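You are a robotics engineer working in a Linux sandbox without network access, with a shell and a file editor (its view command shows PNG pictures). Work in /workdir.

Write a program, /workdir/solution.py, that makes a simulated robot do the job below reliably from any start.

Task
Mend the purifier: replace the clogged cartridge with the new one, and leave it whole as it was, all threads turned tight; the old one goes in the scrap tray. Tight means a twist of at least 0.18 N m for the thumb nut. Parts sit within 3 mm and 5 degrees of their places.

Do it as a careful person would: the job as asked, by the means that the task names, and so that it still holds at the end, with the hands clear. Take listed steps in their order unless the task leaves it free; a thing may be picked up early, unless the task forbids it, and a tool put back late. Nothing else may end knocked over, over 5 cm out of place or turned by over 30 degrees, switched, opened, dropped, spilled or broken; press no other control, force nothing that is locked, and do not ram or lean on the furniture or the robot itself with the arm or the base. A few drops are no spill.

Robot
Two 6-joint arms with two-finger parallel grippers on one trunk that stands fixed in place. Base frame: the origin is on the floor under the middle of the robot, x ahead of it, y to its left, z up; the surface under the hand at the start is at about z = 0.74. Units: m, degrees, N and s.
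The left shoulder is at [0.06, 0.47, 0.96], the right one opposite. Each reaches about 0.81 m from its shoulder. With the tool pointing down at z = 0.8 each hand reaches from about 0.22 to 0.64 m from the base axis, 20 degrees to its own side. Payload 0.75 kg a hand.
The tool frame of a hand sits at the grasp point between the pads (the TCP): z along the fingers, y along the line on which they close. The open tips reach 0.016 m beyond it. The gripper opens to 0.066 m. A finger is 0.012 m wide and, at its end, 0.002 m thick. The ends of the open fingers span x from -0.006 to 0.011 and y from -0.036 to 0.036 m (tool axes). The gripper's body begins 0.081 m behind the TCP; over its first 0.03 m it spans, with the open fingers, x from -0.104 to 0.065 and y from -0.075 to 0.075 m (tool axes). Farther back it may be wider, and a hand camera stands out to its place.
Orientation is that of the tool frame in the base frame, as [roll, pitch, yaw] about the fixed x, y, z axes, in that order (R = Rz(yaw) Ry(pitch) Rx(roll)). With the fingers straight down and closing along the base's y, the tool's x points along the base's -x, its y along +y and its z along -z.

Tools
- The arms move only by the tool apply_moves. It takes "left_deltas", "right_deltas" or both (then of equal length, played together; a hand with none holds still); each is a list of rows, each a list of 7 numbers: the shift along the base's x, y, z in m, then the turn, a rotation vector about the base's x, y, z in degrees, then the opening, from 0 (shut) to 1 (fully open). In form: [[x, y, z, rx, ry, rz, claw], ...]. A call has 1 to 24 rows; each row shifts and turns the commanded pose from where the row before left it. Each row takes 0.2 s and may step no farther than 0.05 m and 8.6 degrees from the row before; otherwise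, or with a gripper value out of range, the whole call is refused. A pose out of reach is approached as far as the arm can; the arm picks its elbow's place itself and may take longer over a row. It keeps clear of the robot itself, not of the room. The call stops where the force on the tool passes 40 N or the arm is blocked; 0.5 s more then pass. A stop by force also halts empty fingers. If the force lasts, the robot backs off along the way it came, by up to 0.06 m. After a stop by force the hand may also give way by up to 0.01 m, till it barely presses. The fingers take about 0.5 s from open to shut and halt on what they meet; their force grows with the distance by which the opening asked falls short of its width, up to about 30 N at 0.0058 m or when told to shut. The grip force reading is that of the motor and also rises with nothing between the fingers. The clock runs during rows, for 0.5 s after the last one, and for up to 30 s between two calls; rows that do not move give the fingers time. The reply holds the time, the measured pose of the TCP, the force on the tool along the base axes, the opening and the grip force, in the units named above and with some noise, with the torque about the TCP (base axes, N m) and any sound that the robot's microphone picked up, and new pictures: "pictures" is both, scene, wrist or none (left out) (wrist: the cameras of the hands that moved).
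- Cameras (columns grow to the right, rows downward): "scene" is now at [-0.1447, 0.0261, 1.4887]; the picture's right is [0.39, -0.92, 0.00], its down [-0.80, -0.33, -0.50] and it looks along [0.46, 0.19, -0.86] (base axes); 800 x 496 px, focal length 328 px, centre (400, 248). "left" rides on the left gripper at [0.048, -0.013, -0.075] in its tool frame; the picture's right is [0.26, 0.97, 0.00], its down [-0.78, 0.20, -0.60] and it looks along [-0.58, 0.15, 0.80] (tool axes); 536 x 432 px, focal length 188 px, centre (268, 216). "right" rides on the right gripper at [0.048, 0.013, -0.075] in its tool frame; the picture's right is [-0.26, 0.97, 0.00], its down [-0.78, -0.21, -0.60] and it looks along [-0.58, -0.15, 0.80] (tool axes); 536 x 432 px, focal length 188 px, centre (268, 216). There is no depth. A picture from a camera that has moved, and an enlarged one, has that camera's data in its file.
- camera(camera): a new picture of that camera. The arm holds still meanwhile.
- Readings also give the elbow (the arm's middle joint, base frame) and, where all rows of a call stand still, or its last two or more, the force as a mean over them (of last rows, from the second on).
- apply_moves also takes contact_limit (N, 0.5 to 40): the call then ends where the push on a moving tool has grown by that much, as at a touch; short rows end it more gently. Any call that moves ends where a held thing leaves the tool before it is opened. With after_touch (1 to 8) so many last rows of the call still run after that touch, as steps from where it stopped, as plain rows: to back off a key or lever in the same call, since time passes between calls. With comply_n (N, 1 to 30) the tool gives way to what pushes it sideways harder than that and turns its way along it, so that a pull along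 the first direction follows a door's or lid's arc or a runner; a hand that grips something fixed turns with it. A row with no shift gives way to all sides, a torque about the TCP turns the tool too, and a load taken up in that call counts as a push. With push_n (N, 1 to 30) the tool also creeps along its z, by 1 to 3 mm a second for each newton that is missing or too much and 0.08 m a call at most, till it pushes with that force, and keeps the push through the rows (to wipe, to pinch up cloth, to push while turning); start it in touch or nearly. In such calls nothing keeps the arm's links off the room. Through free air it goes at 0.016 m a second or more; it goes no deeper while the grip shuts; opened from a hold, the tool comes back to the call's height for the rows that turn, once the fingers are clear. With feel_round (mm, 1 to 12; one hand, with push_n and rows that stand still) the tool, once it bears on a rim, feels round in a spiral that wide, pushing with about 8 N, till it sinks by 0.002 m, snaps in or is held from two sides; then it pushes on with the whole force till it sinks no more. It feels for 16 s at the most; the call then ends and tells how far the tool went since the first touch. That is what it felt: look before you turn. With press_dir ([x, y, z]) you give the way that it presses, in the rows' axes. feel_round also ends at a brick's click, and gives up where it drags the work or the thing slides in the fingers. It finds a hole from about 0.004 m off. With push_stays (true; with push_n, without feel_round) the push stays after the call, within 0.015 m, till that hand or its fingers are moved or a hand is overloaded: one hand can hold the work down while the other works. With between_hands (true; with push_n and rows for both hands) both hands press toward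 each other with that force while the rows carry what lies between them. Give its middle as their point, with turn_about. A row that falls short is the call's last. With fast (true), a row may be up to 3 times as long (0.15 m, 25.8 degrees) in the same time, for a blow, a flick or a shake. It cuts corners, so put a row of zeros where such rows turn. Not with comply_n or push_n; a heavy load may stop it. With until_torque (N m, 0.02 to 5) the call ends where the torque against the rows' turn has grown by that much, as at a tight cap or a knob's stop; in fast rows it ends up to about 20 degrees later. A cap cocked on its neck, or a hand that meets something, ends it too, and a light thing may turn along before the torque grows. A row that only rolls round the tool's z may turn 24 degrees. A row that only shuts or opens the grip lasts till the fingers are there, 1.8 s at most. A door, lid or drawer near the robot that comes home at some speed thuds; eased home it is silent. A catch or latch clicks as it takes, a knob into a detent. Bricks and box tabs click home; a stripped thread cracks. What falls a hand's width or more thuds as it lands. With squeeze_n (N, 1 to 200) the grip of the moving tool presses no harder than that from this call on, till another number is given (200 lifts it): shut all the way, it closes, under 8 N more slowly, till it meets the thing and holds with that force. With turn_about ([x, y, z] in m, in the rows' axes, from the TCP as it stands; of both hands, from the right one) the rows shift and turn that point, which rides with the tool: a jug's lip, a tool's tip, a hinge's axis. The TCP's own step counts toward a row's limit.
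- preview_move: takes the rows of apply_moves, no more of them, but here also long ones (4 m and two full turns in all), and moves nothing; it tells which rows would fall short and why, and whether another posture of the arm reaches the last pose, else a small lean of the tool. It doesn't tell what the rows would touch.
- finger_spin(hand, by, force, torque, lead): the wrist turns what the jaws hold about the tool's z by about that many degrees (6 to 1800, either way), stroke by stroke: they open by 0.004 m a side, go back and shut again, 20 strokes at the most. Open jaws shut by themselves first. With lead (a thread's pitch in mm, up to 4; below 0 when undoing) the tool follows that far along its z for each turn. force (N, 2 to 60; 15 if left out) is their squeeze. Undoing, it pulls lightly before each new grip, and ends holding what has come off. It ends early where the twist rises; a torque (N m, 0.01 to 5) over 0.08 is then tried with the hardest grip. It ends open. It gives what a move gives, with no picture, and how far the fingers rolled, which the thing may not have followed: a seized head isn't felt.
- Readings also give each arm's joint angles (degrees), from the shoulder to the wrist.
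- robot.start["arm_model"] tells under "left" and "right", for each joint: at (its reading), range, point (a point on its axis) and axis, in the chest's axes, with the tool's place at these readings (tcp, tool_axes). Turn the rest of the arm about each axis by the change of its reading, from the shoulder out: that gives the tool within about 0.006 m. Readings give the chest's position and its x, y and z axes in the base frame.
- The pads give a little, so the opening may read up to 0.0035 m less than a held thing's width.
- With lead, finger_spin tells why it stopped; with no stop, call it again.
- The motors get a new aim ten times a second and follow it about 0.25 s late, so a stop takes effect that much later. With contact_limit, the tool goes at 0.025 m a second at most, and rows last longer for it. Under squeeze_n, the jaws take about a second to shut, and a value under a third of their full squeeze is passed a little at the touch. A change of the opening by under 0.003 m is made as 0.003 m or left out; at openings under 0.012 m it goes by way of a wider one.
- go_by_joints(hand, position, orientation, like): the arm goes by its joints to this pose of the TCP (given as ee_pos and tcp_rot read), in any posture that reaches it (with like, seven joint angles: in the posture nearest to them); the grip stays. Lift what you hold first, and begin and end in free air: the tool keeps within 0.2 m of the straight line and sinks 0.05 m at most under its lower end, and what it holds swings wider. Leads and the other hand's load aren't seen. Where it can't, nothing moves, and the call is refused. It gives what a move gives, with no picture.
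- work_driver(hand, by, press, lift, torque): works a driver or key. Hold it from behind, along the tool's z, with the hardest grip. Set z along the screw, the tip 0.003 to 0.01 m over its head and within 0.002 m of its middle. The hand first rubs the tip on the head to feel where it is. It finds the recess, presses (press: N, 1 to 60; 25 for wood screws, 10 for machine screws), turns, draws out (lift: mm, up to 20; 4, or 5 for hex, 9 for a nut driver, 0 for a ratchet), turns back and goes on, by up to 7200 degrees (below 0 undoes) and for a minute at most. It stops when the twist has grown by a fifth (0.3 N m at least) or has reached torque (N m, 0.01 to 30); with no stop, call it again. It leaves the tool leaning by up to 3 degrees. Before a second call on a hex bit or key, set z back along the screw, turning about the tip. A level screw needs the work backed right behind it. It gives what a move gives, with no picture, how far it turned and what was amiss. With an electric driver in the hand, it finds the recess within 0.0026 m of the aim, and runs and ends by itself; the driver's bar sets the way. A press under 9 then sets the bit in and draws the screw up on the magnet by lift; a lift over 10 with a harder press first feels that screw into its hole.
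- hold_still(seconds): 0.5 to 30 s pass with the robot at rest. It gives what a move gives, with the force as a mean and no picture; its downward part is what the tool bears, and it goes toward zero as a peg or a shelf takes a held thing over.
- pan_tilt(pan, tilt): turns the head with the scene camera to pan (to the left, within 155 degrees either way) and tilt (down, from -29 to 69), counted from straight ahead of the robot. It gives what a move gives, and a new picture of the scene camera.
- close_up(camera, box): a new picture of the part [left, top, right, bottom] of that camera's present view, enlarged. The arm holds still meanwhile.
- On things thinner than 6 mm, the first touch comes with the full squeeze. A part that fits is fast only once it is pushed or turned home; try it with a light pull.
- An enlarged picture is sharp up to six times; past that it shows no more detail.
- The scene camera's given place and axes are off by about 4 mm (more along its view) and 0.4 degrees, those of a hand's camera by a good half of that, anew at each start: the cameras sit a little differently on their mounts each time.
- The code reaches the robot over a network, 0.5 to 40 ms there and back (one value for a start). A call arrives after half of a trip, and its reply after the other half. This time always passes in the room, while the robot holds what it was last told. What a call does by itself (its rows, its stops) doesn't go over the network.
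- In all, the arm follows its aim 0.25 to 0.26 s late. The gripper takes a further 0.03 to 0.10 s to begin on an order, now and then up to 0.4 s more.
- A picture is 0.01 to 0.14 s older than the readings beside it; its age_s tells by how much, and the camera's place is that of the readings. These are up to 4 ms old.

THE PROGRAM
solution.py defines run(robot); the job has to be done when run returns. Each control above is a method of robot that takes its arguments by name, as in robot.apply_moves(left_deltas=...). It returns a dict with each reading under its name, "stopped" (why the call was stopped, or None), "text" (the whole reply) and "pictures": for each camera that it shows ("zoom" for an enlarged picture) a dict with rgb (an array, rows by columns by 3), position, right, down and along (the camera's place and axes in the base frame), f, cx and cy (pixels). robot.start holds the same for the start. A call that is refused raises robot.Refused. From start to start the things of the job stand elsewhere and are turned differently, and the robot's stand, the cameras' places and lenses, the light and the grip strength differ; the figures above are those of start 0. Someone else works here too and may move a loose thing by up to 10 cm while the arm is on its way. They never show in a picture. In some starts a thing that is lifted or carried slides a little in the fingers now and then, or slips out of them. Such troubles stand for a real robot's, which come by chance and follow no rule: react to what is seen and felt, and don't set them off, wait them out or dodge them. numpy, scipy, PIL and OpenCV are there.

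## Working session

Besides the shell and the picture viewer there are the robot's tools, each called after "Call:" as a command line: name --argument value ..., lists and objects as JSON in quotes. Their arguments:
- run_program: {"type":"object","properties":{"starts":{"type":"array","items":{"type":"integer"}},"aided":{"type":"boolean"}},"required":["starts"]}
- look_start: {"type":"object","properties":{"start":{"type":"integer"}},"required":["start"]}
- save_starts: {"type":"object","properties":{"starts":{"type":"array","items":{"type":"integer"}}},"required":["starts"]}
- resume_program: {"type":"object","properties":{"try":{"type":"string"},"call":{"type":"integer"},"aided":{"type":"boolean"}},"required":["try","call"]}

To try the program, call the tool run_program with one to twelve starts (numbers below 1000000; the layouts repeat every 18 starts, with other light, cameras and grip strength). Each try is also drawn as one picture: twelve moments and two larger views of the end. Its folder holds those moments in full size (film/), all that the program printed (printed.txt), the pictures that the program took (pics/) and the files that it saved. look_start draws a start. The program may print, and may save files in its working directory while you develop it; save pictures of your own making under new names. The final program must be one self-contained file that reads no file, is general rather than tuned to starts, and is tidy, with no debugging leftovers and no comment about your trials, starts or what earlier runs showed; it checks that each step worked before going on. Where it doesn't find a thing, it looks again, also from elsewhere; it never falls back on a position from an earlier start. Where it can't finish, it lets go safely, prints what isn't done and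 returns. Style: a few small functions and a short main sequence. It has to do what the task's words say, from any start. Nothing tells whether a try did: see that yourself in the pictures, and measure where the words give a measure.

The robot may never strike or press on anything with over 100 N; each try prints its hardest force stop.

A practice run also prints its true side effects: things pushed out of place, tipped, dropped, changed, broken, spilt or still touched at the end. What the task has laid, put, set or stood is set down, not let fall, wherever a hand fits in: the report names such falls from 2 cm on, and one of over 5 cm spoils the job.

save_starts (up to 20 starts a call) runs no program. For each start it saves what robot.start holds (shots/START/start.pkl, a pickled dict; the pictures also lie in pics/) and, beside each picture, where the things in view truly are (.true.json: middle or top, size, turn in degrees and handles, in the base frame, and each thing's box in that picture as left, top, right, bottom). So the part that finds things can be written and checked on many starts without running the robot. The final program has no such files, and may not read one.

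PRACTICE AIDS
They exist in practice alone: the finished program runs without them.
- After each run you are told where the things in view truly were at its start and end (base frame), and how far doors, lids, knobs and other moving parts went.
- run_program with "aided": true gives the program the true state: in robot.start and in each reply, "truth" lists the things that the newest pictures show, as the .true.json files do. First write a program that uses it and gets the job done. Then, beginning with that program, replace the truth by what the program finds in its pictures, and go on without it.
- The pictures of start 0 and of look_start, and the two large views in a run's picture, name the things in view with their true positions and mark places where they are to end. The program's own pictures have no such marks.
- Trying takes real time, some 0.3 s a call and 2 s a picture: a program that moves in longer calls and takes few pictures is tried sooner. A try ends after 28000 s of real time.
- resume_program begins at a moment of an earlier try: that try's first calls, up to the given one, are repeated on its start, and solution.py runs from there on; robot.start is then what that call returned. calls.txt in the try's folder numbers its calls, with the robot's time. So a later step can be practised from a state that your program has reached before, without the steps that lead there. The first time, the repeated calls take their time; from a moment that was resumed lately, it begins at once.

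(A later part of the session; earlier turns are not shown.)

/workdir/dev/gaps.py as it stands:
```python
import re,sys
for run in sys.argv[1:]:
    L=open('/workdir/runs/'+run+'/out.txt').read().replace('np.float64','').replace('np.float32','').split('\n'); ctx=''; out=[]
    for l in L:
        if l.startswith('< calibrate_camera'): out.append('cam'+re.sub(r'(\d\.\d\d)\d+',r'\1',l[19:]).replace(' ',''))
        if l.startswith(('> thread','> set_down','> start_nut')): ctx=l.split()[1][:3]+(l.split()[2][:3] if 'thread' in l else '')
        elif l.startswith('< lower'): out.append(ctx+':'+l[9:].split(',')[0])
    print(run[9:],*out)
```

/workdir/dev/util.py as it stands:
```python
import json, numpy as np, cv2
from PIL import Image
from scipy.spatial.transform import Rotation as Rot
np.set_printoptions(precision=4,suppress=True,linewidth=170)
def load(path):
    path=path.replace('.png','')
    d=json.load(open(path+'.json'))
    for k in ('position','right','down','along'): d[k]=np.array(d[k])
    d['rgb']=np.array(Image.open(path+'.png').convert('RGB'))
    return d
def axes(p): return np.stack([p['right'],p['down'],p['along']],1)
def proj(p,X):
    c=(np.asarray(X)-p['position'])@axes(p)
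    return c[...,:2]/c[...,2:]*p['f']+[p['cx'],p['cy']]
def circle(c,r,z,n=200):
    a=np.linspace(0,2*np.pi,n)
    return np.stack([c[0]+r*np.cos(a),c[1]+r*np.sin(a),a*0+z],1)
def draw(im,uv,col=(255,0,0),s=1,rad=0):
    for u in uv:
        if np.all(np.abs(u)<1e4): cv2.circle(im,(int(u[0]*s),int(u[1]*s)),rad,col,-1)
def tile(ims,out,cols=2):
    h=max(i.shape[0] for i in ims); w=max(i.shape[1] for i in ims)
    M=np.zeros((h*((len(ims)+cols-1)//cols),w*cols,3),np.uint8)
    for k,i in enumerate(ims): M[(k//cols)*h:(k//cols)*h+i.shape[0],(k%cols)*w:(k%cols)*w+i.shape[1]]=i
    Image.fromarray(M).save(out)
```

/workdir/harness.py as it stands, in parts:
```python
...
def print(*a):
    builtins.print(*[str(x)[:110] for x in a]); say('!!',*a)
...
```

```bash
cd /workdir && ls runs | tail -40; cat dev/ed.py; cat dev/log.sh; cat dev/lib.py; df -h . | tail -1
```

```text
014_start135
014_start137
015_start109
015_start115
015_start119
015_start121
015_start124
015_start127
015_start134
015_start137
016_start119
016_start120
016_start125
016_start134
017_start109
017_start119
017_start121
017_start124
017_start127
017_start134
018_start109
018_start119
018_start120
018_start121
018_start124
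018_start125
018_start134
018_start137
019_start126
019_start129
019_start131
019_start132
019_start133
019_start134
019_start136
019_start137
019_start138
019_start139
019_start140
019_start141
def sub(path, old, new, n=1):
    s=open(path).read(); assert s.count(old)==n,(path,old[:60],s.count(old)); open(path,'w').write(s.replace(old,new))
def cut(path, start, end, new):
    s=open(path).read(); a=s.index(start); b=s.index(end,a) if end else len(s); open(path,'w').write(s[:a]+new+s[b:])
#!/bin/bash
# log.sh RUN FROM TO
sed -n "$2,$3p" /workdir/runs/$1/out.txt | grep -v -E '^   #[0-9]+ (close_up|camera) *$' | sed -E 's/np.float64//g; s/ +$//; s/, /,/g; s/^ +//; s/purifier base/pb/g; s/thumb nut/nut/g' | cut -c1-${4:-200}
import sys, pickle, numpy as np, cv2
sys.path.insert(0,'/workdir/dev')
from util import tile
np.set_printoptions(precision=4,suppress=True,linewidth=170)
def source(*parts):
    g={}
    exec(compile(''.join(open('/workdir/'+p).read() for p in parts),'sol','exec'),g)
    return g
class Fake:
    def __init__(s,start): s.start=start
class Lazy(dict):
    def __getitem__(s,n):
        v=dict.__getitem__(s,n); g=s.g
        a=g['Arm'](Fake(s.start),v['side']); a.offsets=v['offsets']; a.eye=v['eye']; a.read=v['read']; a.width=v['width']
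        w=g['View'](a,v['pic']); w.truth=v['truth']; w.n=v['n']; return w
_C={}
def load(run):
    if run not in _C: _C.clear(); _C[run]=pickle.load(open('/workdir/runs/'+run+'/views.pkl',"rb"))
    return _C[run]
def views(g,run):
    V,start=load(run)[:2]; out=Lazy({v['n']:v for v in V}); out.g=g; out.start=start
    return out,start
def overlay(g,w,items,s=2):
    im=cv2.resize(w.rgb,None,fx=s,fy=s,interpolation=cv2.INTER_CUBIC)
    for it,col in zip(items,[(255,0,0),(0,255,0),(255,0,255),(0,255,255),(255,255,0)]*3):
        X,uv,n=g['trace'](w,*it)
        for u in uv: cv2.circle(im,(int((u[0]+.5)*s),int((u[1]+.5)*s)),1,col,-1)
    cv2.putText(im,str(getattr(w,'n','')),(5,25),0,0.8,(255,255,0),2)
    return im
def shape_of(g,s):
    return g['Shape'](*[1000*np.array(x) for x in s])
def fits(run):
    return load(run)[3]
def shrunk(g,w,k):
    import copy
    v=copy.copy(w); v.rgb=cv2.resize(w.rgb,None,fx=1/k,fy=1/k,interpolation=cv2.INTER_AREA); v.f=w.f/k; v.centre=(w.centre+.5)/k-.5
    v.log=np.log(cv2.GaussianBlur(v.rgb.astype(np.float32),(0,0),1.0)+15); v.slopes=[cv2.Sobel(v.log,-1,*o)/8 for o in ((1,0),(0,1))]
    return v
/dev/vda        252G  9.6G   72G  12% /
```

```bash
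cd /workdir/dev && cp ../part1.py part1_v6.py; cp ../part2.py part2_v6.py; cp ../part3.py part3_v6.py; cat > ca.py <<'E'
import sys,re
for run in sys.argv[1:]:
    L=open(f'/workdir/runs/{run}/out.txt').read().split('\n'); out=[]; step=''
    for i,l in enumerate(L):
        if l.startswith('> unscrew') or l.startswith('> start_nut'): step=l[2:5]
        if l.startswith('> comes_away'):
            m=re.search(r'p=\[(.*?)\] F=\[(.*?)\]',L[i-1]); z0=float(m.group(1).split(',')[2]); f0=float(m.group(2).split(',')[2])
            s=f'{run[4:]} {step} z0={z0} f0={f0}:'
            j=i+1
            while not L[j].startswith('< comes_away'):
                m=re.search(r'p=\[(.*?)\] F=\[(.*?)\]',L[j])
                if m: s+=f" {float(m.group(1).split(',')[2])-z0:.1f}/{float(m.group(2).split(',')[2]):.0f}"
                j+=1
                if j>=len(L): break
            print(s,L[j][12:] if j<len(L) else '')
E
python ca.py $(ls ../runs | grep ^019)
```

```text
start126 uns z0=160.5 f0=12.3: 0.5/-3 0.9/-1 1.4/-2 3.9/-2 4.9/-3 5.4/-2 6.9/-3  True
start126 sta z0=165.4 f0=8.8: 0.1/-1 0.3/-10 0.2/-1  False
start129 uns z0=161.3 f0=12.9: -0.1/-8 -0.1/-4  False
start129 uns z0=161.7 f0=12.7: 0.0/-11 0.1/-9  False
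start129 uns z0=162.3 f0=13.0: 0.3/-3 1.4/-4 3.8/-3 4.2/-2 7.0/-2  True
start129 sta z0=160.7 f0=5.9: 0.0/-11 -0.2/-10  False
start131 uns z0=160.0 f0=14.1: 0.1/-11 0.1/-8  False
start131 uns z0=161.7 f0=11.2: 0.4/-4 3.6/-3 3.7/-1 5.1/-3 6.7/-2  True
start131 sta z0=159.5 f0=11.5: -0.2/-12 -0.2/-8  False
start132 uns z0=160.5 f0=11.5: 0.1/-2 0.1/-8 -0.1/0  False
start132 uns z0=160.3 f0=12.6: 0.1/-0 0.8/-2 2.4/-2 2.9/-3 3.3/-3 4.4/-2 6.8/-3  True
start132 sta z0=158.4 f0=9.3: 0.1/-2 0.2/-13 0.0/-3  False
start133 uns z0=158.4 f0=9.4: 0.0/-8 0.0/0  False
start133 uns z0=160.6 f0=6.0: 0.1/-13 0.0/-0  False
start133 uns z0=161.2 f0=9.3: 0.0/-1 0.2/-3 0.5/-3 0.6/-3 1.0/-3 2.2/-3 5.0/-3 6.7/-3  True
start133 sta z0=158.2 f0=-0.5: -0.1/-12 0.0/-6  False
start134 uns z0=161.2 f0=13.1: -0.1/-6 -0.1/-10 -0.1/-5  False
start134 uns z0=163.8 f0=12.4: -0.2/-2 0.3/-3 2.3/-3 3.7/-3 4.2/-2 6.0/-3  True
start134 sta z0=160.9 f0=8.2: -0.2/-5 -0.2/-9 0.1/-0  False
start136 uns z0=161.8 f0=9.8: 0.5/-4 2.2/-2 4.4/-2 3.9/-1 4.0/-2 5.6/-3  True
start136 sta z0=157.5 f0=4.4: 0.0/-8 0.0/2  False
start137 uns z0=159.1 f0=10.5: 0.4/-10 0.2/0  False
start137 uns z0=160.5 f0=12.9: 0.1/-4 0.1/-5 0.1/-8 -0.1/10  False
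start137 uns z0=161.9 f0=8.0: 0.5/-2 0.9/-2 1.2/-2 1.7/-2 2.6/-3 4.4/-4 5.2/-4 7.5/-3  True
start137 sta z0=161.6 f0=9.9: 0.1/-1 0.3/-0 0.5/-2 0.8/-3 1.2/-2 2.3/-3 2.8/-3 3.6/-4 0.1/6  False
start138 uns z0=161.7 f0=7.1: 0.1/-8 0.1/-5  False
start138 uns z0=162.0 f0=12.2: 0.1/1 0.5/-2 0.9/-2 1.5/-2 1.8/-1 2.5/-3 4.4/-2 5.2/-3 -0.2/5  False
start138 uns z0=155.0 f0=-1.1: 0.2/-1 0.7/-1 1.5/-2 3.6/-2 5.9/-2  True
start138 uns z0=161.9 f0=5.6: 5.3/-1 3.7/-2 4.0/-2 6.8/-2  True
start138 sta z0=165.5 f0=10.0: 1.0/-2 1.7/-2 5.0/-3 5.3/-2 8.4/-0  True
start138 sta z0=162.9 f0=-0.2: 0.0/-5 0.0/-6 0.0/-11 -0.1/-0  False
start139 uns z0=160.6 f0=12.3: 0.0/-11 -0.4/-0  False
start139 uns z0=163.2 f0=11.8: 0.4/-2 1.2/-3 1.9/-2 2.3/-3 3.0/-3 4.8/-3 6.5/-3  True
start139 sta z0=161.4 f0=7.9: 0.0/-11 0.0/-8  False
start140 uns z0=158.8 f0=12.7: 0.2/-4 0.2/-10 0.1/3  False
start140 uns z0=159.1 f0=13.1: 0.6/-4 1.8/-3 3.0/-2 3.4/-3 6.6/-2  True
start140 sta z0=157.6 f0=7.6: 0.1/-7 0.1/3  False
start141 uns z0=161.2 f0=9.5: 0.0/-5 -0.1/-13 -0.1/-2  False
start141 uns z0=161.4 f0=10.2: -0.1/2 0.0/-11 -0.2/1  False
start141 uns z0=163.2 f0=7.2: 0.0/-0 1.7/-2 2.0/-2 4.2/-3 4.5/-2 6.4/-3  True
start141 sta z0=162.4 f0=7.1: 0.0/3 1.5/-2 4.8/-2 2.5/-0 5.9/-4  True
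start141 sta z0=162.1 f0=6.5: 2.9/-1 0.3/-1 4.5/-1 6.2/-1  True
start141 sta z0=158.7 f0=-1.5: 0.0/-3 0.4/-13 -0.1/-1  False
```

```bash
cd /workdir/dev && cat t42.py; grep -n "> thread" ../runs/019_start126/out.txt ../runs/019_start139/out.txt; python gaps.py $(ls ../runs | grep -E '^01[49]') | cut -c1-250
```

```text
# at each lower() of the new cartridge: result, and the fits just before
import sys,re,glob
for d in sorted(glob.glob('/workdir/runs/019_*')+glob.glob('/workdir/runs/014_*')):
    L=open(d+'/out.txt').read().split('\n'); on=False; out=[]; F=[]
    for l in L:
        if l.startswith('> thread'): on='new' in l
        if not on: continue
        m=re.search(r'fit@.*at=(\[.*?\]) axis=(\[.*?\])',l)
        if m: F.append((eval(m[1]),eval(m[2])))
        m=re.search(r'#\d+ t.*p=(\[.*?\]) F=(\[.*?\])',l)
        if m: last=m[1],m[2]
        if l.startswith('< see_held'): c=F[-1]
        if l.startswith('< lower'):
            b=F[-1]; out.append(f"[ax {c[1][0]-b[1][0]:.0f},{c[1][1]-b[1][1]:.0f} -> {l[9:].split(',')[0]}]")
    print(d[-12:],*out)
../runs/019_start126/out.txt:533:> thread  new cartridge
../runs/019_start126/out.txt:795:> thread  centring ring
../runs/019_start126/out.txt:880:> thread  carbon block
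../runs/019_start126/out.txt:968:> thread  housing with its lid
../runs/019_start139/out.txt:493:> thread  new cartridge
../runs/019_start139/out.txt:662:> thread  centring ring
../runs/019_start139/out.txt:749:> thread  carbon block
../runs/019_start139/out.txt:833:> thread  housing with its lid
120 cam[0.8,-5.4,-3.7] cam[0.1,-2.4,-2.0] set:1.3 set:0.6 set:0.6 set:1.1 set:0.3 thrnew:1.0 thrcen:0.7 thrcar:42.8 thrcar:0.2 thrhou:0.8 sta:0.7 sta:0.4 sta:-2.2
121 cam[1.9,-0.9,-0.9] cam[-1.9,0.5,3.0] set:0.3 set:1.2 set:1.0 set:0.9 set:2.0 thrnew:44.4 thrnew:0.9 thrcen:37.3 thrcen:0.4 thrcar:42.3 thrcar:-0.1 thrhou:0.2 sta:-2.5
122 cam[-0.3,0.5,-3.4] cam[-5.0,-1.3,2.6] set:-1.0 set:1.6 set:0.1 set:0.2 set:-2.9 thrnew:0.2 thrcen:50.3 thrcen:0.3 thrcar:-0.1 thrhou:0.5 sta:-3.0
123 cam[2.7,2.2,-4.7] cam[0.7,0.1,0.1] set:-0.1 set:-2.0 set:0.2 set:0.0 set:1.0 set:0.9 thrnew:-0.1 thrcen:37.1 thrcen:0.4 thrcar:28.6 thrcar:-0.4 thrhou:0.4 sta:-1.5
124 cam[-2.1,-0.1,2.0] cam[0.3,0.3,0.6] set:0.6 set:-0.2 set:-0.1 set:-0.5 set:0.1 set:0.3 thrnew:43.9 thrnew:44.2 thrnew:44.3 thrnew:44.3 thrnew:0.2 thrcen:-0.4 thrcar:27.9 thrcar:-0.6 thrhou:-0.0 sta:-0.3 sta:-2.8
125 cam[-3.4,0.3,0.3] cam[2.2,0.1,-1.6] set:-2.9 set:0.8 set:-0.9 set:0.2 set:0.8 thrnew:-0.1 thrcen:36.3 thrcen:-0.1 thrcar:-0.5 thrhou:0.1 sta:-1.8 sta:-0.5 sta:-3.9
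127 cam[4.7,1.1,-1.8] cam[1.2,-0.1,-0.1] set:-0.4 set:-1.9 set:0.4 set:-0.9 set:0.4 set:0.4 thrnew:0.4 thrcen:0.3 thrcar:-0.2 thrhou:0.6 sta:0.0 sta:-0.3 sta:-2.5
128 cam[-4.0,-1.4,1.5] cam[-1.1,-1.7,3.4] set:0.2 set:-1.5 set:0.8 set:-0.9 set:0.1 set:0.9 thrnew:0.2 thrcen:0.2 thrcar:0.0 thrhou:0.5 sta:-1.3 sta:-2.9
130 cam[-3.9,-0.7,2.5] cam[2.1,0.3,3.7] set:0.2 set:-1.6 set:0.6 set:2.3 set:0.3 set:0.1 thrnew:0.7 thrcen:51.4 thrcen:-0.2 thrcar:0.3 thrhou:0.6 sta:-4.0
134 cam[-0.6,0.2,0.9] cam[-2.9,-2.8,3.1] set:0.9 set:1.7 set:0.6 set:0.7 set:0.7 set:1.8 thrnew:44.6 thrnew:0.2 thrcen:0.3 thrcar:-0.4 thrhou:4.4 sta:-1.1 sta:-3.3
135 cam[1.2,2.6,2.2] cam[-1.1,2.7,2.1] set:0.5 set:-1.4 set:0.6 set:-0.8 set:0.7 set:0.3 thrnew:44.3 thrnew:0.3 thrcen:0.2 thrcar:-0.1 thrhou:0.6 sta:-0.9 sta:-0.6 sta:4.1 sta:-1.7 sta:-2.2 sta:-0.2 sta:1.2 sta:0.6 sta:0.5 sta:1.3 sta:-1.0
137 cam[5.6,-1.1,-1.0] cam[0.6,-1.2,4.8] set:0.0 set:0.9 set:0.1 set:0.7 set:1.6
126 cam[3.7,-0.6,0.7] cam[0.5,-1.6,-0.3] set:5.3 set:1.0 set:0.6 set:0.9 set:-0.0 thrnew:97.2 thrnew:44.4 thrnew:45.0 thrnew:44.5 thrnew:44.9 thrnew:44.8 thrnew:44.7 thrnew:45.1 thrnew:44.7 thrnew:44.9 thrnew:44.9 thrnew:44.7 thrnew:44.8 thrnew:44.9 
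129 cam[-0.0,-3.0,-5.2] cam[-0.6,0.2,1.7] set:0.3 set:1.3 set:0.3 set:0.8 set:0.4 thrnew:0.9 thrcen:0.6 thrcar:0.0 thrhou:0.9 sta:-2.5
131 cam[2.7,-2.4,-1.5] cam[-0.2,2.0,6.3] set:-1.4 set:0.1 set:-0.8 set:0.6 set:1.1 thrnew:44.6 thrnew:44.6 thrnew:0.4 thrcen:0.2 thrcar:-0.1 thrhou:0.8 sta:-1.2
132 cam[-0.9,0.8,-0.5] cam[1.8,1.3,-0.5] set:0.1 set:-0.4 set:0.9 set:-0.4 set:0.2 set:1.1 thrnew:44.2 thrnew:44.3 thrnew:0.3 thrcen:0.0 thrcar:-0.3 thrhou:0.1 sta:-3.6
133 cam[-1.8,-1.0,1.1] cam[0.3,-0.4,-1.6] set:-0.5 set:0.2 set:-0.6 set:0.2 set:-0.2 thrnew:0.2 thrcen:0.0 thrcar:0.0 thrhou:0.3 sta:0.2
134 cam[-0.6,0.2,0.9] cam[-2.9,-2.8,3.1] set:1.2 set:1.5 set:0.6 set:0.5 set:0.5 set:1.5 thrnew:-0.2 thrcen:0.4 thrcar:-0.6 thrhou:1.0 sta:-3.6
136 cam[-0.6,-1.0,-3.1] cam[1.8,1.7,0.9] set:-1.5 set:0.8 set:-0.2 set:0.4 set:-0.3 thrnew:0.3 thrcen:50.4 thrcen:4.1 thrcar:-0.1 thrhou:0.7 sta:-3.5
137 cam[5.6,-1.1,-1.0] cam[0.6,-1.2,4.8] set:0.3 set:0.5 set:0.0 set:1.2 set:0.6 thrnew:0.7 thrcen:0.7 thrcar:0.1 thrhou:1.0 sta:-0.5
138 cam[0.9,1.6,2.1] cam[4.8,-0.4,-0.0] set:-2.0 set:0.1 set:-0.8 set:0.1 set:1.4 thrnew:0.6 thrcen:1.0 thrcar:-0.3 thrhou:0.2 sta:-1.3 sta:-1.3
139 cam[1.4,0.1,-1.8] cam[3.6,0.7,1.3] set:-0.2 set:0.7 set:0.6 set:0.7 set:1.7 thrnew:44.9 thrnew:44.7 thrnew:44.8 thrnew:44.6 thrnew:44.9 thrnew:44.8 thrnew:0.9 thrcen:50.4 thrcen:0.1 thrcar:41.8 thrcar:0.0 thrhou:0.3 sta:-2.6
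140 cam[2.0,-1.8,1.4] cam[-1.9,-3.1,2.0] set:-2.0 set:-0.6 set:-0.9 set:0.1 set:-1.7 thrnew:0.4 thrcen:0.1 thrcar:28.2 thrcar:-0.6 thrhou:0.7 sta:0.0
141 cam[0.6,-1.1,3.7] cam[2.6,0.7,-0.1] set:-0.2 set:-1.0 set:0.6 set:-0.3 set:0.8 set:0.9 thrnew:0.2 thrcen:0.6 thrcar:0.2 thrhou:0.6 sta:-1.0 sta:-0.1 sta:-2.0
```

```bash
cd /workdir/dev && ./log.sh 019_start126 533 680 170; ./log.sh 019_start139 520 600 170
```

```text
> thread  new cartridge
> over_rod
#353 t=464.7 l p=[445.9,330.7,220.4] F=[-0.3,-0.9,-2.7] Mz=-0.01 j4=93.4 j7=-0.5 w=0.0377
#354 t=465.4 l p=[446.1,330.9,220.6] F=[1.2,-0.3,-0.8] Mz=0.01 j4=93.4 j7=-0.5 w=0.0377 {'position': [0.44744817279729027,0.3275410090115563,0.9674645315200584],'like': [
#355 t=467.6 l p=[510.1,191.0,219.9] F=[-5.8,4.9,-2.0] Mz=0.0 j4=52.8 j7=14.3 w=0.0372
> see_held left
fit@356 q=0.67 moved=[0.4,0.1,-0.3] at=[507.5,192.2,164.6] axis=[-1.0,-7.6,1000.0]
< see_held ([3.2,0.3,55.1],[0.9,-5.6,-1000.0])
fit@357 q=0.85 moved=[0.3,-0.2,0.1] at=[508.8,191.0,1.0] axis=[-0.9,-0.4,1000.0]
#358 t=468.9 l p=[511.1,190.7,212.2] F=[-1.4,0.5,1.2] Mz=0.06 j4=53.8 j7=14.1 w=0.0372
fit@359 q=0.85 moved=[0.1,0.3,0.1] at=[508.7,191.2,1.1] axis=[-0.8,-0.3,1000.0]
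#360 t=469.9 l p=[511.8,190.6,209.8] F=[0.2,-0.1,0.9] Mz=0.03 j4=53.8 j7=14.1 w=0.0372
fit@361 q=0.86 moved=[0.3,0.1,-0.1] at=[508.9,191.3,1.0] axis=[-0.8,-0.3,1000.0]
#362 t=471.0 l p=[513.1,190.1,204.6] F=[6.4,-3.7,0.7] Mz=-0.01 j4=54.7 j7=14.1 w=0.0372
< over_rod ([1.3,-0.4,148.5],[('pb',[0.506,0.181,0.811],-74.0,0),('new cartridge',[0.506,0.187,0.918],58.0,0),('nut',[0.245,0.181,0.747],139.0,0)])
#363 t=471.9 l p=[511.1,190.9,204.0] F=[1.1,-1.1,-0.5] Mz=0.03 j4=54.9 j7=14.1 w=0.0372
#364 t=472.8 l p=[511.5,190.7,204.2] F=[0.0,-1.2,-1.7] Mz=0.0 j4=54.9 j7=14.1 w=0.0372
#365 t=473.7 l p=[511.6,190.6,204.4] F=[0.1,0.4,-0.3] Mz=0.03 j4=54.9 j7=14.1 w=0.0372
> lower left
#366 t=474.7 l p=[513.2,189.5,204.7] F=[3.8,-2.7,0.6] Mz=0.02 j4=54.9 j7=14.2 w=0.0372
#367 t=475.6 l p=[513.0,189.3,199.3] F=[1.1,-0.3,1.3] Mz=0.0 j4=55.5 j7=14.2 w=0.0372
#368 t=476.5 l p=[513.0,189.1,198.2] F=[4.6,-3.4,0.6] Mz=-0.01 j4=55.7 j7=14.3 w=0.0372
#369 t=477.4 l p=[512.5,189.3,197.5] F=[4.3,-3.0,5.3] Mz=0.01 j4=56.1 j7=14.3 w=0.0372
#370 t=478.4 l p=[511.8,189.8,192.4] F=[-2.4,1.0,1.2] Mz=-0.02 j4=56.4 j7=14.3 w=0.0369
#371 t=479.3 l p=[512.2,189.7,191.5] F=[5.6,-3.3,0.2] Mz=-0.02 j4=56.5 j7=14.3 w=0.0369
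#372 t=480.2 l p=[512.4,189.6,189.6] F=[5.2,-3.3,0.4] Mz=0.02 j4=57.0 j7=14.3 w=0.0369
#373 t=481.1 l p=[512.1,189.7,187.7] F=[4.7,-4.1,0.7] Mz=-0.01 j4=57.4 j7=14.3 w=0.0369
#374 t=482.1 l p=[512.1,189.9,183.3] F=[0.0,0.6,6.4] Mz=0.0 j4=58.2 j7=14.3 w=0.0369
< lower (97.2,[508.8,191.2,31.0],[3.2,0.3,55.1])
#375 t=483.0 l p=[512.3,189.7,187.7] F=[-6.1,3.0,-1.6] Mz=-0.01 j4=57.1 j7=14.3 w=0.0369
> see_held left
fit@376 q=0.63 moved=[-0.1,0.2,-0.2] at=[508.9,190.9,132.4] axis=[9.7,-2.9,999.9]
< see_held ([3.6,0.2,55.2],[-8.2,-4.9,-1000.0])
fit@377 q=0.86 moved=[-0.2,0.0,0.2] at=[508.6,191.2,1.2] axis=[-0.7,-0.3,1000.0]
> lower left
#378 t=484.1 l p=[511.7,190.2,182.8] F=[7.0,-5.2,-0.8] Mz=0.02 j4=58.2 j7=14.3 w=0.0369
#379 t=485.1 l p=[512.1,189.8,182.1] F=[6.8,-3.9,0.1] Mz=-0.01 j4=58.3 j7=14.3 w=0.0369
#380 t=486.0 l p=[512.1,189.8,182.1] F=[3.2,-1.7,-0.1] Mz=0.0 j4=58.4 j7=14.3 w=0.0369
#381 t=486.9 l p=[512.1,189.8,182.1] F=[1.1,-0.8,1.6] Mz=0.0 j4=58.4 j7=14.3 w=0.0369
#382 t=487.9 l p=[511.6,189.7,173.0] F=[-4.0,2.5,-0.8] Mz=-0.02 j4=59.0 j7=14.4 w=0.0369
#383 t=488.8 l p=[512.0,189.4,173.0] F=[1.9,-0.4,-1.2] Mz=0.01 j4=59.0 j7=14.4 w=0.0369
#384 t=489.7 l p=[512.0,189.4,173.1] F=[1.1,-0.4,-0.2] Mz=0.01 j4=59.0 j7=14.4 w=0.0369
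#385 t=490.6 l p=[512.2,189.8,170.4] F=[3.3,-2.0,1.1] Mz=-0.02 j4=59.6 j7=14.4 w=0.0369
#386 t=491.6 l p=[512.2,189.6,168.0] F=[2.7,-2.6,1.4] Mz=-0.02 j4=60.1 j7=14.4 w=0.0369
#387 t=492.5 l p=[512.5,189.7,160.6] F=[-2.2,1.7,0.7] Mz=0.01 j4=60.3 j7=14.4 w=0.0369
#388 t=493.4 l p=[512.6,189.7,160.1] F=[-0.8,0.4,-2.4] Mz=-0.01 j4=60.3 j7=14.4 w=0.0369
#389 t=494.4 l p=[512.6,189.8,158.7] F=[1.9,-1.5,1.4] Mz=-0.01 j4=60.6 j7=14.4 w=0.0369
#390 t=495.3 l p=[512.5,189.9,155.8] F=[4.0,-3.0,0.5] Mz=0.04 j4=61.2 j7=14.4 w=0.0369
#391 t=496.2 l p=[512.3,189.8,154.6] F=[3.8,-2.4,0.7] Mz=-0.01 j4=61.5 j7=14.4 w=0.0369
#392 t=497.2 l p=[512.1,189.9,151.6] F=[4.0,-2.2,1.2] Mz=-0.03 j4=62.1 j7=14.4 w=0.0369
#393 t=498.1 l p=[511.7,190.3,145.7] F=[-3.0,2.4,-0.2] Mz=-0.03 j4=62.6 j7=14.4 w=0.0369
#394 t=499.0 l p=[511.8,190.2,145.4] F=[-0.7,0.3,0.8] Mz=0.01 j4=62.7 j7=14.4 w=0.0369
#395 t=500.0 l p=[512.4,190.1,144.5] F=[-0.9,0.3,4.9] Mz=-0.01 j4=62.8 j7=14.4 w=0.0369
#396 t=500.9 l p=[511.9,189.8,142.5] F=[0.0,0.4,1.9] Mz=0.02 j4=63.1 j7=14.4 w=0.0369
#397 t=501.8 l p=[512.2,189.7,139.9] F=[-1.8,0.6,2.7] Mz=-0.03 j4=63.1 j7=14.4 w=0.0369
#398 t=502.8 l p=[512.1,189.7,139.6] F=[-1.5,1.2,2.3] Mz=0.03 j4=63.1 j7=14.4 w=0.0369
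#399 t=503.7 l p=[512.2,190.0,135.7] F=[-0.9,1.9,2.7] Mz=0.01 j4=63.5 j7=14.4 w=0.0369
#400 t=504.6 l p=[512.1,189.9,132.3] F=[-0.8,0.8,1.7] Mz=0.04 j4=63.8 j7=14.4 w=0.0369
#401 t=505.5 l p=[512.0,189.7,130.8] F=[-0.7,0.5,8.4] Mz=0.0 j4=64.0 j7=14.4 w=0.0369
< lower (44.4,[508.0,191.7,31.2],[3.6,0.2,55.2])
#402 t=506.5 l p=[512.1,189.9,134.6] F=[-3.0,0.9,-3.1] Mz=0.0 j4=63.2 j7=14.4 w=0.0369
> see_held left
fit@403 q=0.71 moved=[-0.2,0.1,-0.3] at=[508.2,191.0,79.1] axis=[14.6,-4.3,999.9]
< see_held ([3.8,0.2,55.0],[-10.4,-4.1,-999.9])
fit@404 q=0.85 moved=[0.1,0.0,-0.3] at=[508.6,191.2,0.9] axis=[-1.0,-0.3,1000.0]
> lower left
#405 t=507.6 l p=[511.9,190.0,131.0] F=[-1.5,0.5,3.3] Mz=0.02 j4=63.6 j7=14.4 w=0.0369
#406 t=508.5 l p=[512.0,190.0,130.9] F=[-5.3,2.7,6.4] Mz=0.01 j4=63.6 j7=14.4 w=0.0369
< lower (45.0,[508.5,190.2,30.9],[3.8,0.2,55.0])
#407 t=509.4 l p=[512.2,189.8,132.2] F=[0.5,-0.5,-3.1] Mz=0.0 j4=63.3 j7=14.4 w=0.0369
> see_held left
fit@408 q=0.69 moved=[-0.0,0.1,-0.2] at=[508.3,190.9,76.9] axis=[15.5,-4.2,999.9]
< see_held ([3.7,0.2,55.1],[-9.9,-3.6,-999.9])
fit@409 q=0.84 moved=[0.2,0.0,0.3] at=[508.7,191.2,1.2] axis=[-0.9,-0.2,1000.0]
> lower left
#410 t=510.6 l p=[512.3,189.7,132.4] F=[-2.6,0.5,-0.5] Mz=0.01 j4=63.3 j7=14.4 w=0.0369
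#411 t=511.5 l p=[512.3,189.8,130.8] F=[-7.3,4.7,8.9] Mz=-0.02 j4=63.6 j7=14.4 w=0.0369
< lower (44.5,[509.3,192.1,31.2],[3.7,0.2,55.1])
#412 t=512.4 l p=[512.2,189.8,134.2] F=[-2.5,0.5,-2.6] Mz=0.04 j4=62.9 j7=14.4 w=0.0369
> see_held left
fit@413 q=0.71 moved=[0.2,0.0,-0.1] at=[508.4,190.9,79.0] axis=[16.5,-5.1,999.9]
< see_held ([3.7,0.2,55.1],[-9.6,-3.7,-999.9])
fit@414 q=0.85 moved=[0.3,-0.1,-0.1] at=[508.9,191.1,1.0] axis=[-0.8,-0.3,1000.0]
> lower left
#415 t=513.5 l p=[512.0,189.9,131.1] F=[0.4,0.7,-2.8] Mz=0.0 j4=63.7 j7=14.4 w=0.0369
#416 t=514.5 l p=[512.0,189.9,131.3] F=[1.8,-0.6,-1.1] Mz=-0.02 j4=63.7 j7=14.4 w=0.0369
#417 t=515.4 l p=[512.1,189.8,131.0] F=[-7.7,4.9,8.3] Mz=0.0 j4=63.7 j7=14.2 w=0.0369
< lower (44.9,[507.4,190.8,31.0],[3.7,0.2,55.1])
#418 t=516.3 l p=[512.2,189.8,135.4] F=[-3.3,1.4,-2.8] Mz=-0.01 j4=62.8 j7=14.2 w=0.0369
> see_held left
fit@419 q=0.71 moved=[0.1,0.0,0.1] at=[508.3,191.0,80.5] axis=[16.9,-5.3,999.8]
< see_held ([3.7,0.2,55.1],[-9.1,-3.6,-1000.0])
fit@420 q=0.86 moved=[-0.0,0.2,0.1] at=[508.8,191.2,1.1] axis=[-0.9,-0.3,1000.0]
> lower left
#421 t=517.5 l p=[512.8,189.4,131.5] F=[-5.0,2.9,3.8] Mz=-0.02 j4=62.9 j7=14.2 w=0.0369
#422 t=518.4 l p=[512.3,189.7,131.3] F=[-6.6,4.4,-2.8] Mz=-0.06 j4=62.9 j7=14.2 w=0.0369
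#423 t=519.3 l p=[512.5,189.6,131.4] F=[-2.9,1.5,0.8] Mz=0.01 j4=62.9 j7=14.2 w=0.0369
#424 t=520.3 l p=[512.8,189.3,131.0] F=[-6.5,4.4,15.3] Mz=-0.01 j4=63.0 j7=14.2 w=0.0369
< lower (44.8,[510.0,190.4,31.1],[3.7,0.2,55.1])
#425 t=521.2 l p=[512.1,189.5,130.9] F=[-2.1,2.1,-3.9] Mz=0.01 j4=62.9 j7=14.2 w=0.0369
> see_held left
fit@426 q=0.68 moved=[0.4,0.2,-0.1] at=[508.4,190.8,75.8] axis=[17.4,-5.9,999.8]
< see_held ([3.6,0.2,55.1],[-8.2,-3.5,-1000.0])
fit@427 q=0.85 moved=[0.2,-0.3,-0.3] at=[508.9,190.9,0.9] axis=[-0.7,-0.2,1000.0]
> lower left
#428 t=522.7 l p=[512.1,189.5,130.8] F=[2.7,-2.6,2.7] Mz=0.01 j4=64.2 j7=14.2 w=0.0369
#429 t=523.6 l p=[512.1,189.6,130.7] F=[-2.0,1.2,8.9] Mz=0.03 j4=64.2 j7=14.2 w=0.0369
< lower (44.7,[508.3,192.6,30.9],[3.6,0.2,55.1])
#430 t=524.6 l p=[512.0,189.7,134.1] F=[-7.3,4.4,-0.8] Mz=-0.01 j4=63.2 j7=14.4 w=0.0369
> see_held left
fit@431 q=0.71 moved=[0.3,0.1,-0.1] at=[508.6,190.7,78.9] axis=[12.9,-2.4,999.9]
< see_held ([3.7,0.1,55.0],[-8.5,-3.3,-1000.0])
fit@432 q=0.85 moved=[0.2,0.2,0.1] at=[508.9,191.1,1.0] axis=[-0.9,-0.2,1000.0]
> lower left
#433 t=525.7 l p=[512.2,189.5,133.3] F=[3.2,-1.7,0.4] Mz=-0.01 j4=63.4 j7=14.4 w=0.0369
#434 t=526.6 l p=[512.0,189.6,131.1] F=[-2.1,2.2,7.4] Mz=0.0 j4=63.8 j7=14.5 w=0.0369
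< lower (45.1,[508.0,189.4,31.0],[3.7,0.1,55.0])
#435 t=527.5 l p=[511.0,190.2,132.1] F=[0.5,0.3,-3.2] Mz=-0.03 j4=63.8 j7=14.5 w=0.0369
> see_held left
fit@436 q=0.68 moved=[0.4,0.1,-0.4] at=[507.5,191.4,76.6] axis=[14.3,-3.8,999.9]
< see_held ([3.6,0.1,55.1],[-8.1,-3.2,-1000.0])
fit@437 q=0.85 moved=[0.2,0.0,0.1] at=[509.0,191.0,1.1] axis=[-0.9,-0.4,1000.0]
> lower left
#438 t=528.7 l p=[512.3,189.5,130.9] F=[-5.4,2.6,5.8] Mz=0.0 j4=63.8 j7=14.5 w=0.0369
#439 t=529.6 l p=[512.3,189.5,130.9] F=[-6.2,4.0,7.8] Mz=-0.02 j4=63.8 j7=14.5 w=0.0369
< lower (44.7,[510.8,191.7,31.1],[3.6,0.1,55.1])
#440 t=530.5 l p=[512.1,189.7,135.0] F=[-1.9,1.4,-2.0] Mz=-0.04 j4=63.0 j7=14.5 w=0.0369
> see_held left
#354 t=467.9 l p=[313.1,4.3,187.6] F=[3.6,-5.8,-0.4] Mz=0.01 j4=59.0 j7=75.1 w=0.0372
#355 t=468.8 l p=[313.1,4.5,186.3] F=[1.8,-4.7,-0.1] Mz=-0.02 j4=59.3 j7=75.1 w=0.0372
#356 t=469.7 l p=[312.9,4.6,182.3] F=[2.6,-4.9,0.8] Mz=-0.01 j4=60.2 j7=75.1 w=0.0372
#357 t=470.6 l p=[312.6,4.8,178.2] F=[0.5,0.9,0.8] Mz=-0.02 j4=60.6 j7=75.1 w=0.0372
#358 t=471.6 l p=[312.4,4.6,175.9] F=[-1.4,2.5,0.2] Mz=-0.02 j4=60.6 j7=75.1 w=0.0372
#359 t=472.5 l p=[313.1,4.6,174.3] F=[1.7,-5.0,1.0] Mz=0.02 j4=60.9 j7=75.1 w=0.0372
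#360 t=473.4 l p=[312.9,4.6,173.5] F=[2.2,-3.4,0.4] Mz=-0.02 j4=61.1 j7=75.1 w=0.0372
#361 t=474.3 l p=[312.7,5.3,164.7] F=[-1.8,2.7,0.1] Mz=-0.01 j4=61.4 j7=74.8 w=0.0372
#362 t=475.2 l p=[313.2,4.5,164.2] F=[2.7,-2.0,-1.3] Mz=0.0 j4=61.5 j7=74.8 w=0.0372
#363 t=476.2 l p=[313.3,4.5,162.4] F=[3.1,-5.7,0.7] Mz=0.03 j4=61.9 j7=74.8 w=0.0372
#364 t=477.1 l p=[313.3,4.5,160.7] F=[2.8,-5.6,0.6] Mz=0.01 j4=62.3 j7=74.8 w=0.0372
#365 t=478.0 l p=[313.3,4.5,160.6] F=[1.7,-2.8,0.4] Mz=0.0 j4=62.4 j7=74.8 w=0.0372
#366 t=478.9 l p=[313.2,4.7,159.4] F=[2.0,-2.4,0.5] Mz=-0.01 j4=62.6 j7=74.8 w=0.0372
#367 t=479.8 l p=[312.5,4.7,151.7] F=[-0.8,-0.1,0.9] Mz=0.01 j4=63.4 j7=74.8 w=0.0372
#368 t=480.8 l p=[312.7,4.6,151.3] F=[2.1,-2.7,-1.3] Mz=-0.02 j4=63.5 j7=74.8 w=0.0372
#369 t=481.7 l p=[312.9,4.6,151.4] F=[1.3,-3.3,0.1] Mz=0.03 j4=63.5 j7=74.8 w=0.0372
#370 t=482.6 l p=[312.8,5.3,143.7] F=[-1.2,2.9,1.0] Mz=0.03 j4=64.3 j7=74.8 w=0.0372
#371 t=483.5 l p=[312.8,5.3,142.5] F=[1.3,-2.7,-1.0] Mz=-0.01 j4=64.5 j7=74.8 w=0.0372
#372 t=484.4 l p=[312.8,5.3,142.7] F=[0.2,0.0,-2.0] Mz=-0.01 j4=64.5 j7=74.8 w=0.0372
#373 t=485.4 l p=[313.3,4.9,138.1] F=[0.4,-0.1,2.4] Mz=0.05 j4=65.0 j7=74.8 w=0.0372
#374 t=486.3 l p=[313.3,4.9,137.8] F=[-0.3,-0.2,2.3] Mz=0.0 j4=65.0 j7=74.8 w=0.0372
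#375 t=487.2 l p=[312.9,5.2,129.9] F=[-1.6,3.5,-0.3] Mz=0.03 j4=65.6 j7=74.8 w=0.0372
#376 t=488.1 l p=[312.8,5.1,129.8] F=[1.8,-2.3,-2.0] Mz=0.03 j4=65.6 j7=74.8 w=0.0372
#377 t=489.1 l p=[312.8,5.1,129.9] F=[2.9,-4.1,-0.4] Mz=-0.04 j4=65.6 j7=74.8 w=0.0372
#378 t=490.0 l p=[313.1,4.7,129.8] F=[0.3,0.5,14.9] Mz=0.01 j4=66.1 j7=74.9 w=0.0372
< lower (44.9,[309.7,4.6,29.9],[2.7,0.2,55.0])
#379 t=490.9 l p=[312.9,4.7,134.2] F=[-3.3,6.7,-0.4] Mz=-0.04 j4=64.9 j7=74.9 w=0.0372
> see_held left
fit@380 q=0.80 moved=[-0.0,-0.2,0.2] at=[310.0,4.0,79.5] axis=[5.2,-6.1,1000.0]
< see_held ([2.8,0.3,54.8],[-0.5,-6.2,-1000.0])
fit@381 q=0.90 moved=[0.5,0.3,0.4] at=[310.1,4.8,0.3] axis=[-0.4,-0.3,1000.0]
> lower left
#382 t=492.0 l p=[313.2,4.8,130.9] F=[3.6,-6.2,-0.6] Mz=0.02 j4=65.7 j7=74.9 w=0.0372
#383 t=492.9 l p=[313.4,4.9,130.0] F=[3.4,-5.5,-0.4] Mz=0.01 j4=65.9 j7=74.9 w=0.037
#384 t=493.8 l p=[313.4,4.9,129.8] F=[-0.8,1.1,7.9] Mz=-0.01 j4=66.0 j7=74.9 w=0.037
< lower (44.7,[309.5,5.3,30.3],[2.8,0.3,54.8])
#385 t=494.7 l p=[313.5,4.6,134.6] F=[-1.0,1.3,-1.8] Mz=-0.03 j4=64.9 j7=74.9 w=0.037
> see_held left
fit@386 q=0.80 moved=[-0.2,0.0,0.0] at=[310.3,4.2,79.8] axis=[3.7,-7.3,1000.0]
< see_held ([2.9,0.3,54.8],[-0.8,-7.3,-1000.0])
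fit@387 q=0.90 moved=[-0.1,0.0,-0.2] at=[310.0,4.8,0.1] axis=[-0.3,-0.1,1000.0]
> lower left
#388 t=495.8 l p=[313.4,4.8,132.8] F=[2.0,-3.3,0.9] Mz=0.0 j4=65.3 j7=74.9 w=0.037
#389 t=496.8 l p=[313.0,4.8,129.7] F=[-1.7,1.8,3.9] Mz=0.0 j4=65.6 j7=74.9 w=0.037
#390 t=497.7 l p=[313.0,4.7,129.7] F=[-2.5,4.4,3.1] Mz=-0.01 j4=65.6 j7=74.9 w=0.037
#391 t=498.6 l p=[313.1,4.6,129.7] F=[-2.5,4.4,8.1] Mz=0.03 j4=65.6 j7=74.9 w=0.037
< lower (44.8,[310.1,3.8,30.1],[2.9,0.3,54.8])
#392 t=499.5 l p=[313.4,4.7,131.7] F=[-0.1,-0.5,-3.0] Mz=0.01 j4=65.1 j7=74.9 w=0.037
> see_held left
fit@393 q=0.77 moved=[0.2,-0.0,-0.1] at=[310.7,4.4,76.8] axis=[3.9,-7.9,1000.0]
< see_held ([2.8,0.3,54.8],[-0.6,-7.3,-1000.0])
fit@394 q=0.90 moved=[0.3,0.2,0.1] at=[310.3,5.0,0.2] axis=[-0.3,-0.2,1000.0]
> lower left
#395 t=500.6 l p=[313.4,4.9,129.6] F=[3.2,-5.3,1.8] Mz=-0.01 j4=66.0 j7=74.9 w=0.037
#396 t=501.5 l p=[313.5,4.9,129.7] F=[-2.2,3.3,7.2] Mz=0.0 j4=66.0 j7=74.6 w=0.037
< lower (44.6,[311.0,5.9,30.2],[2.8,0.3,54.8])
#397 t=502.4 l p=[313.6,4.5,134.7] F=[-2.0,1.2,-2.1] Mz=0.0 j4=64.9 j7=74.9 w=0.037
> see_held left
fit@398 q=0.80 moved=[-0.0,-0.1,-0.3] at=[310.6,4.1,79.5] axis=[5.9,-4.9,1000.0]
< see_held ([2.8,0.3,54.8],[-0.1,-5.9,-1000.0])
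fit@399 q=0.90 moved=[-0.1,-0.2,-0.4] at=[310.1,4.8,-0.2] axis=[-0.3,-0.0,1000.0]
> lower left
#400 t=503.6 l p=[313.5,4.9,131.8] F=[3.1,-4.8,-0.5] Mz=0.05 j4=65.5 j7=75.1 w=0.037
#401 t=504.5 l p=[313.5,4.8,130.4] F=[2.2,-4.5,0.0] Mz=0.02 j4=65.8 j7=75.1 w=0.037
#402 t=505.4 l p=[313.2,4.9,129.5] F=[-0.3,0.5,8.4] Mz=0.01 j4=65.9 j7=75.3 w=0.037
< lower (44.9,[308.7,4.5,29.8],[2.8,0.3,54.8])
#403 t=506.3 l p=[313.0,4.7,133.6] F=[-0.4,0.1,-1.6] Mz=-0.01 j4=65.0 j7=75.1 w=0.037
> see_held left
fit@404 q=0.80 moved=[0.3,-0.1,-0.1] at=[310.4,4.2,78.7] axis=[3.7,-6.8,1000.0]
< see_held ([2.8,0.3,54.8],[-0.7,-6.8,-1000.0])
fit@405 q=0.89 moved=[0.1,0.2,0.2] at=[310.2,5.0,0.0] axis=[-0.4,-0.2,1000.0]
```

```bash
cd /workdir && ls runs/019_start140; grep -h '!!' runs/01[0-9]_*/out.txt | sed -E 's/[0-9.]+/N/g' | sort | uniq -c | sort -rn | head -30; grep -l "slipped" runs/*/out.txt; grep -h -o -E "(left the tool|leaves the tool|thud)[^']{0,60}" runs/*/out.txt | sort | uniq -c
```

```text
calls.txt
film
film.png
out.txt
pics
printed.txt
solution.py
views.pkl
     10 !! Mishap: the purifier is nowhere to be seen
      6 !! Mishap: the right hand does not see the clogged cartridge that it is to take
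      5 !! Mishap: the purifier is not where it was
      4 !! Mishap: the new cartridge is not where it was
      4 !! Mishap: the fingers missed the thumb nut
      4 !! Mishap: the centring ring is nowhere to be seen
      3 !! Mishap: the fingers missed the centring ring
      2 !! Trying again: the left arm was stopped: stopped in row N (left hand): the force on the tool passed its limit at N N (the readings are from after the stop); the commanded pose is now the measured one
      2 !! Not finished: the new cartridge is nowhere to be seen
      2 !! Not done: look the table over; stand the new cartridge ready; find room for the parts; take the thumb nut off; take the housing with its lid off; take the carbon block off; take the centring ring off; put the clogged cartridge in the scrap tray; put the new cartridge on; put the centring ring on; put the carbon block on; put the housing with its lid on; start the thumb nut on its thread; turn the thumb nut tight
      2 !! Mishap: the thumb nut is nowhere to be seen
      2 !! Mishap: the purifier does not show clearly
      1 !! Trying again: the thumb nut slipped out of the fingers
      1 !! Trying again: the thumb nut is nowhere to be seen
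      1 !! Trying again: the new cartridge was not where it had been
      1 !! Trying again: the fingers missed the thumb nut
      1 !! Not finished: gave up on the thumb nut
      1 !! Not done: turn the thumb nut tight
      1 !! Not done: take the thumb nut off; take the housing with its lid off; take the carbon block off; take the centring ring off; put the clogged cartridge in the scrap tray; put the new cartridge on; put the centring ring on; put the carbon block on; put the housing with its lid on; start the thumb nut on its thread; turn the thumb nut tight
      1 !! Not done: put the clogged cartridge in the scrap tray; put the new cartridge on; put the centring ring on; put the carbon block on; put the housing with its lid on; start the thumb nut on its thread; turn the thumb nut tight
      1 !! Not done: put the centring ring on; put the carbon block on; put the housing with its lid on; start the thumb nut on its thread; turn the thumb nut tight
      1 !! Mishap: the thumb nut does not take the thread
      1 !! Mishap: the housing with its lid does not sit at its place
      1 !! Mishap: the fingers bear on something before they have the carbon block
      1 !! Mishap: the centring ring slipped out of the fingers
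      1 !! ERR se Trouble("the purifier is not where it was")
runs/010_start3/out.txt
runs/012_start111/out.txt
     39 left the tool; the commanded pose is now the measured one   
```

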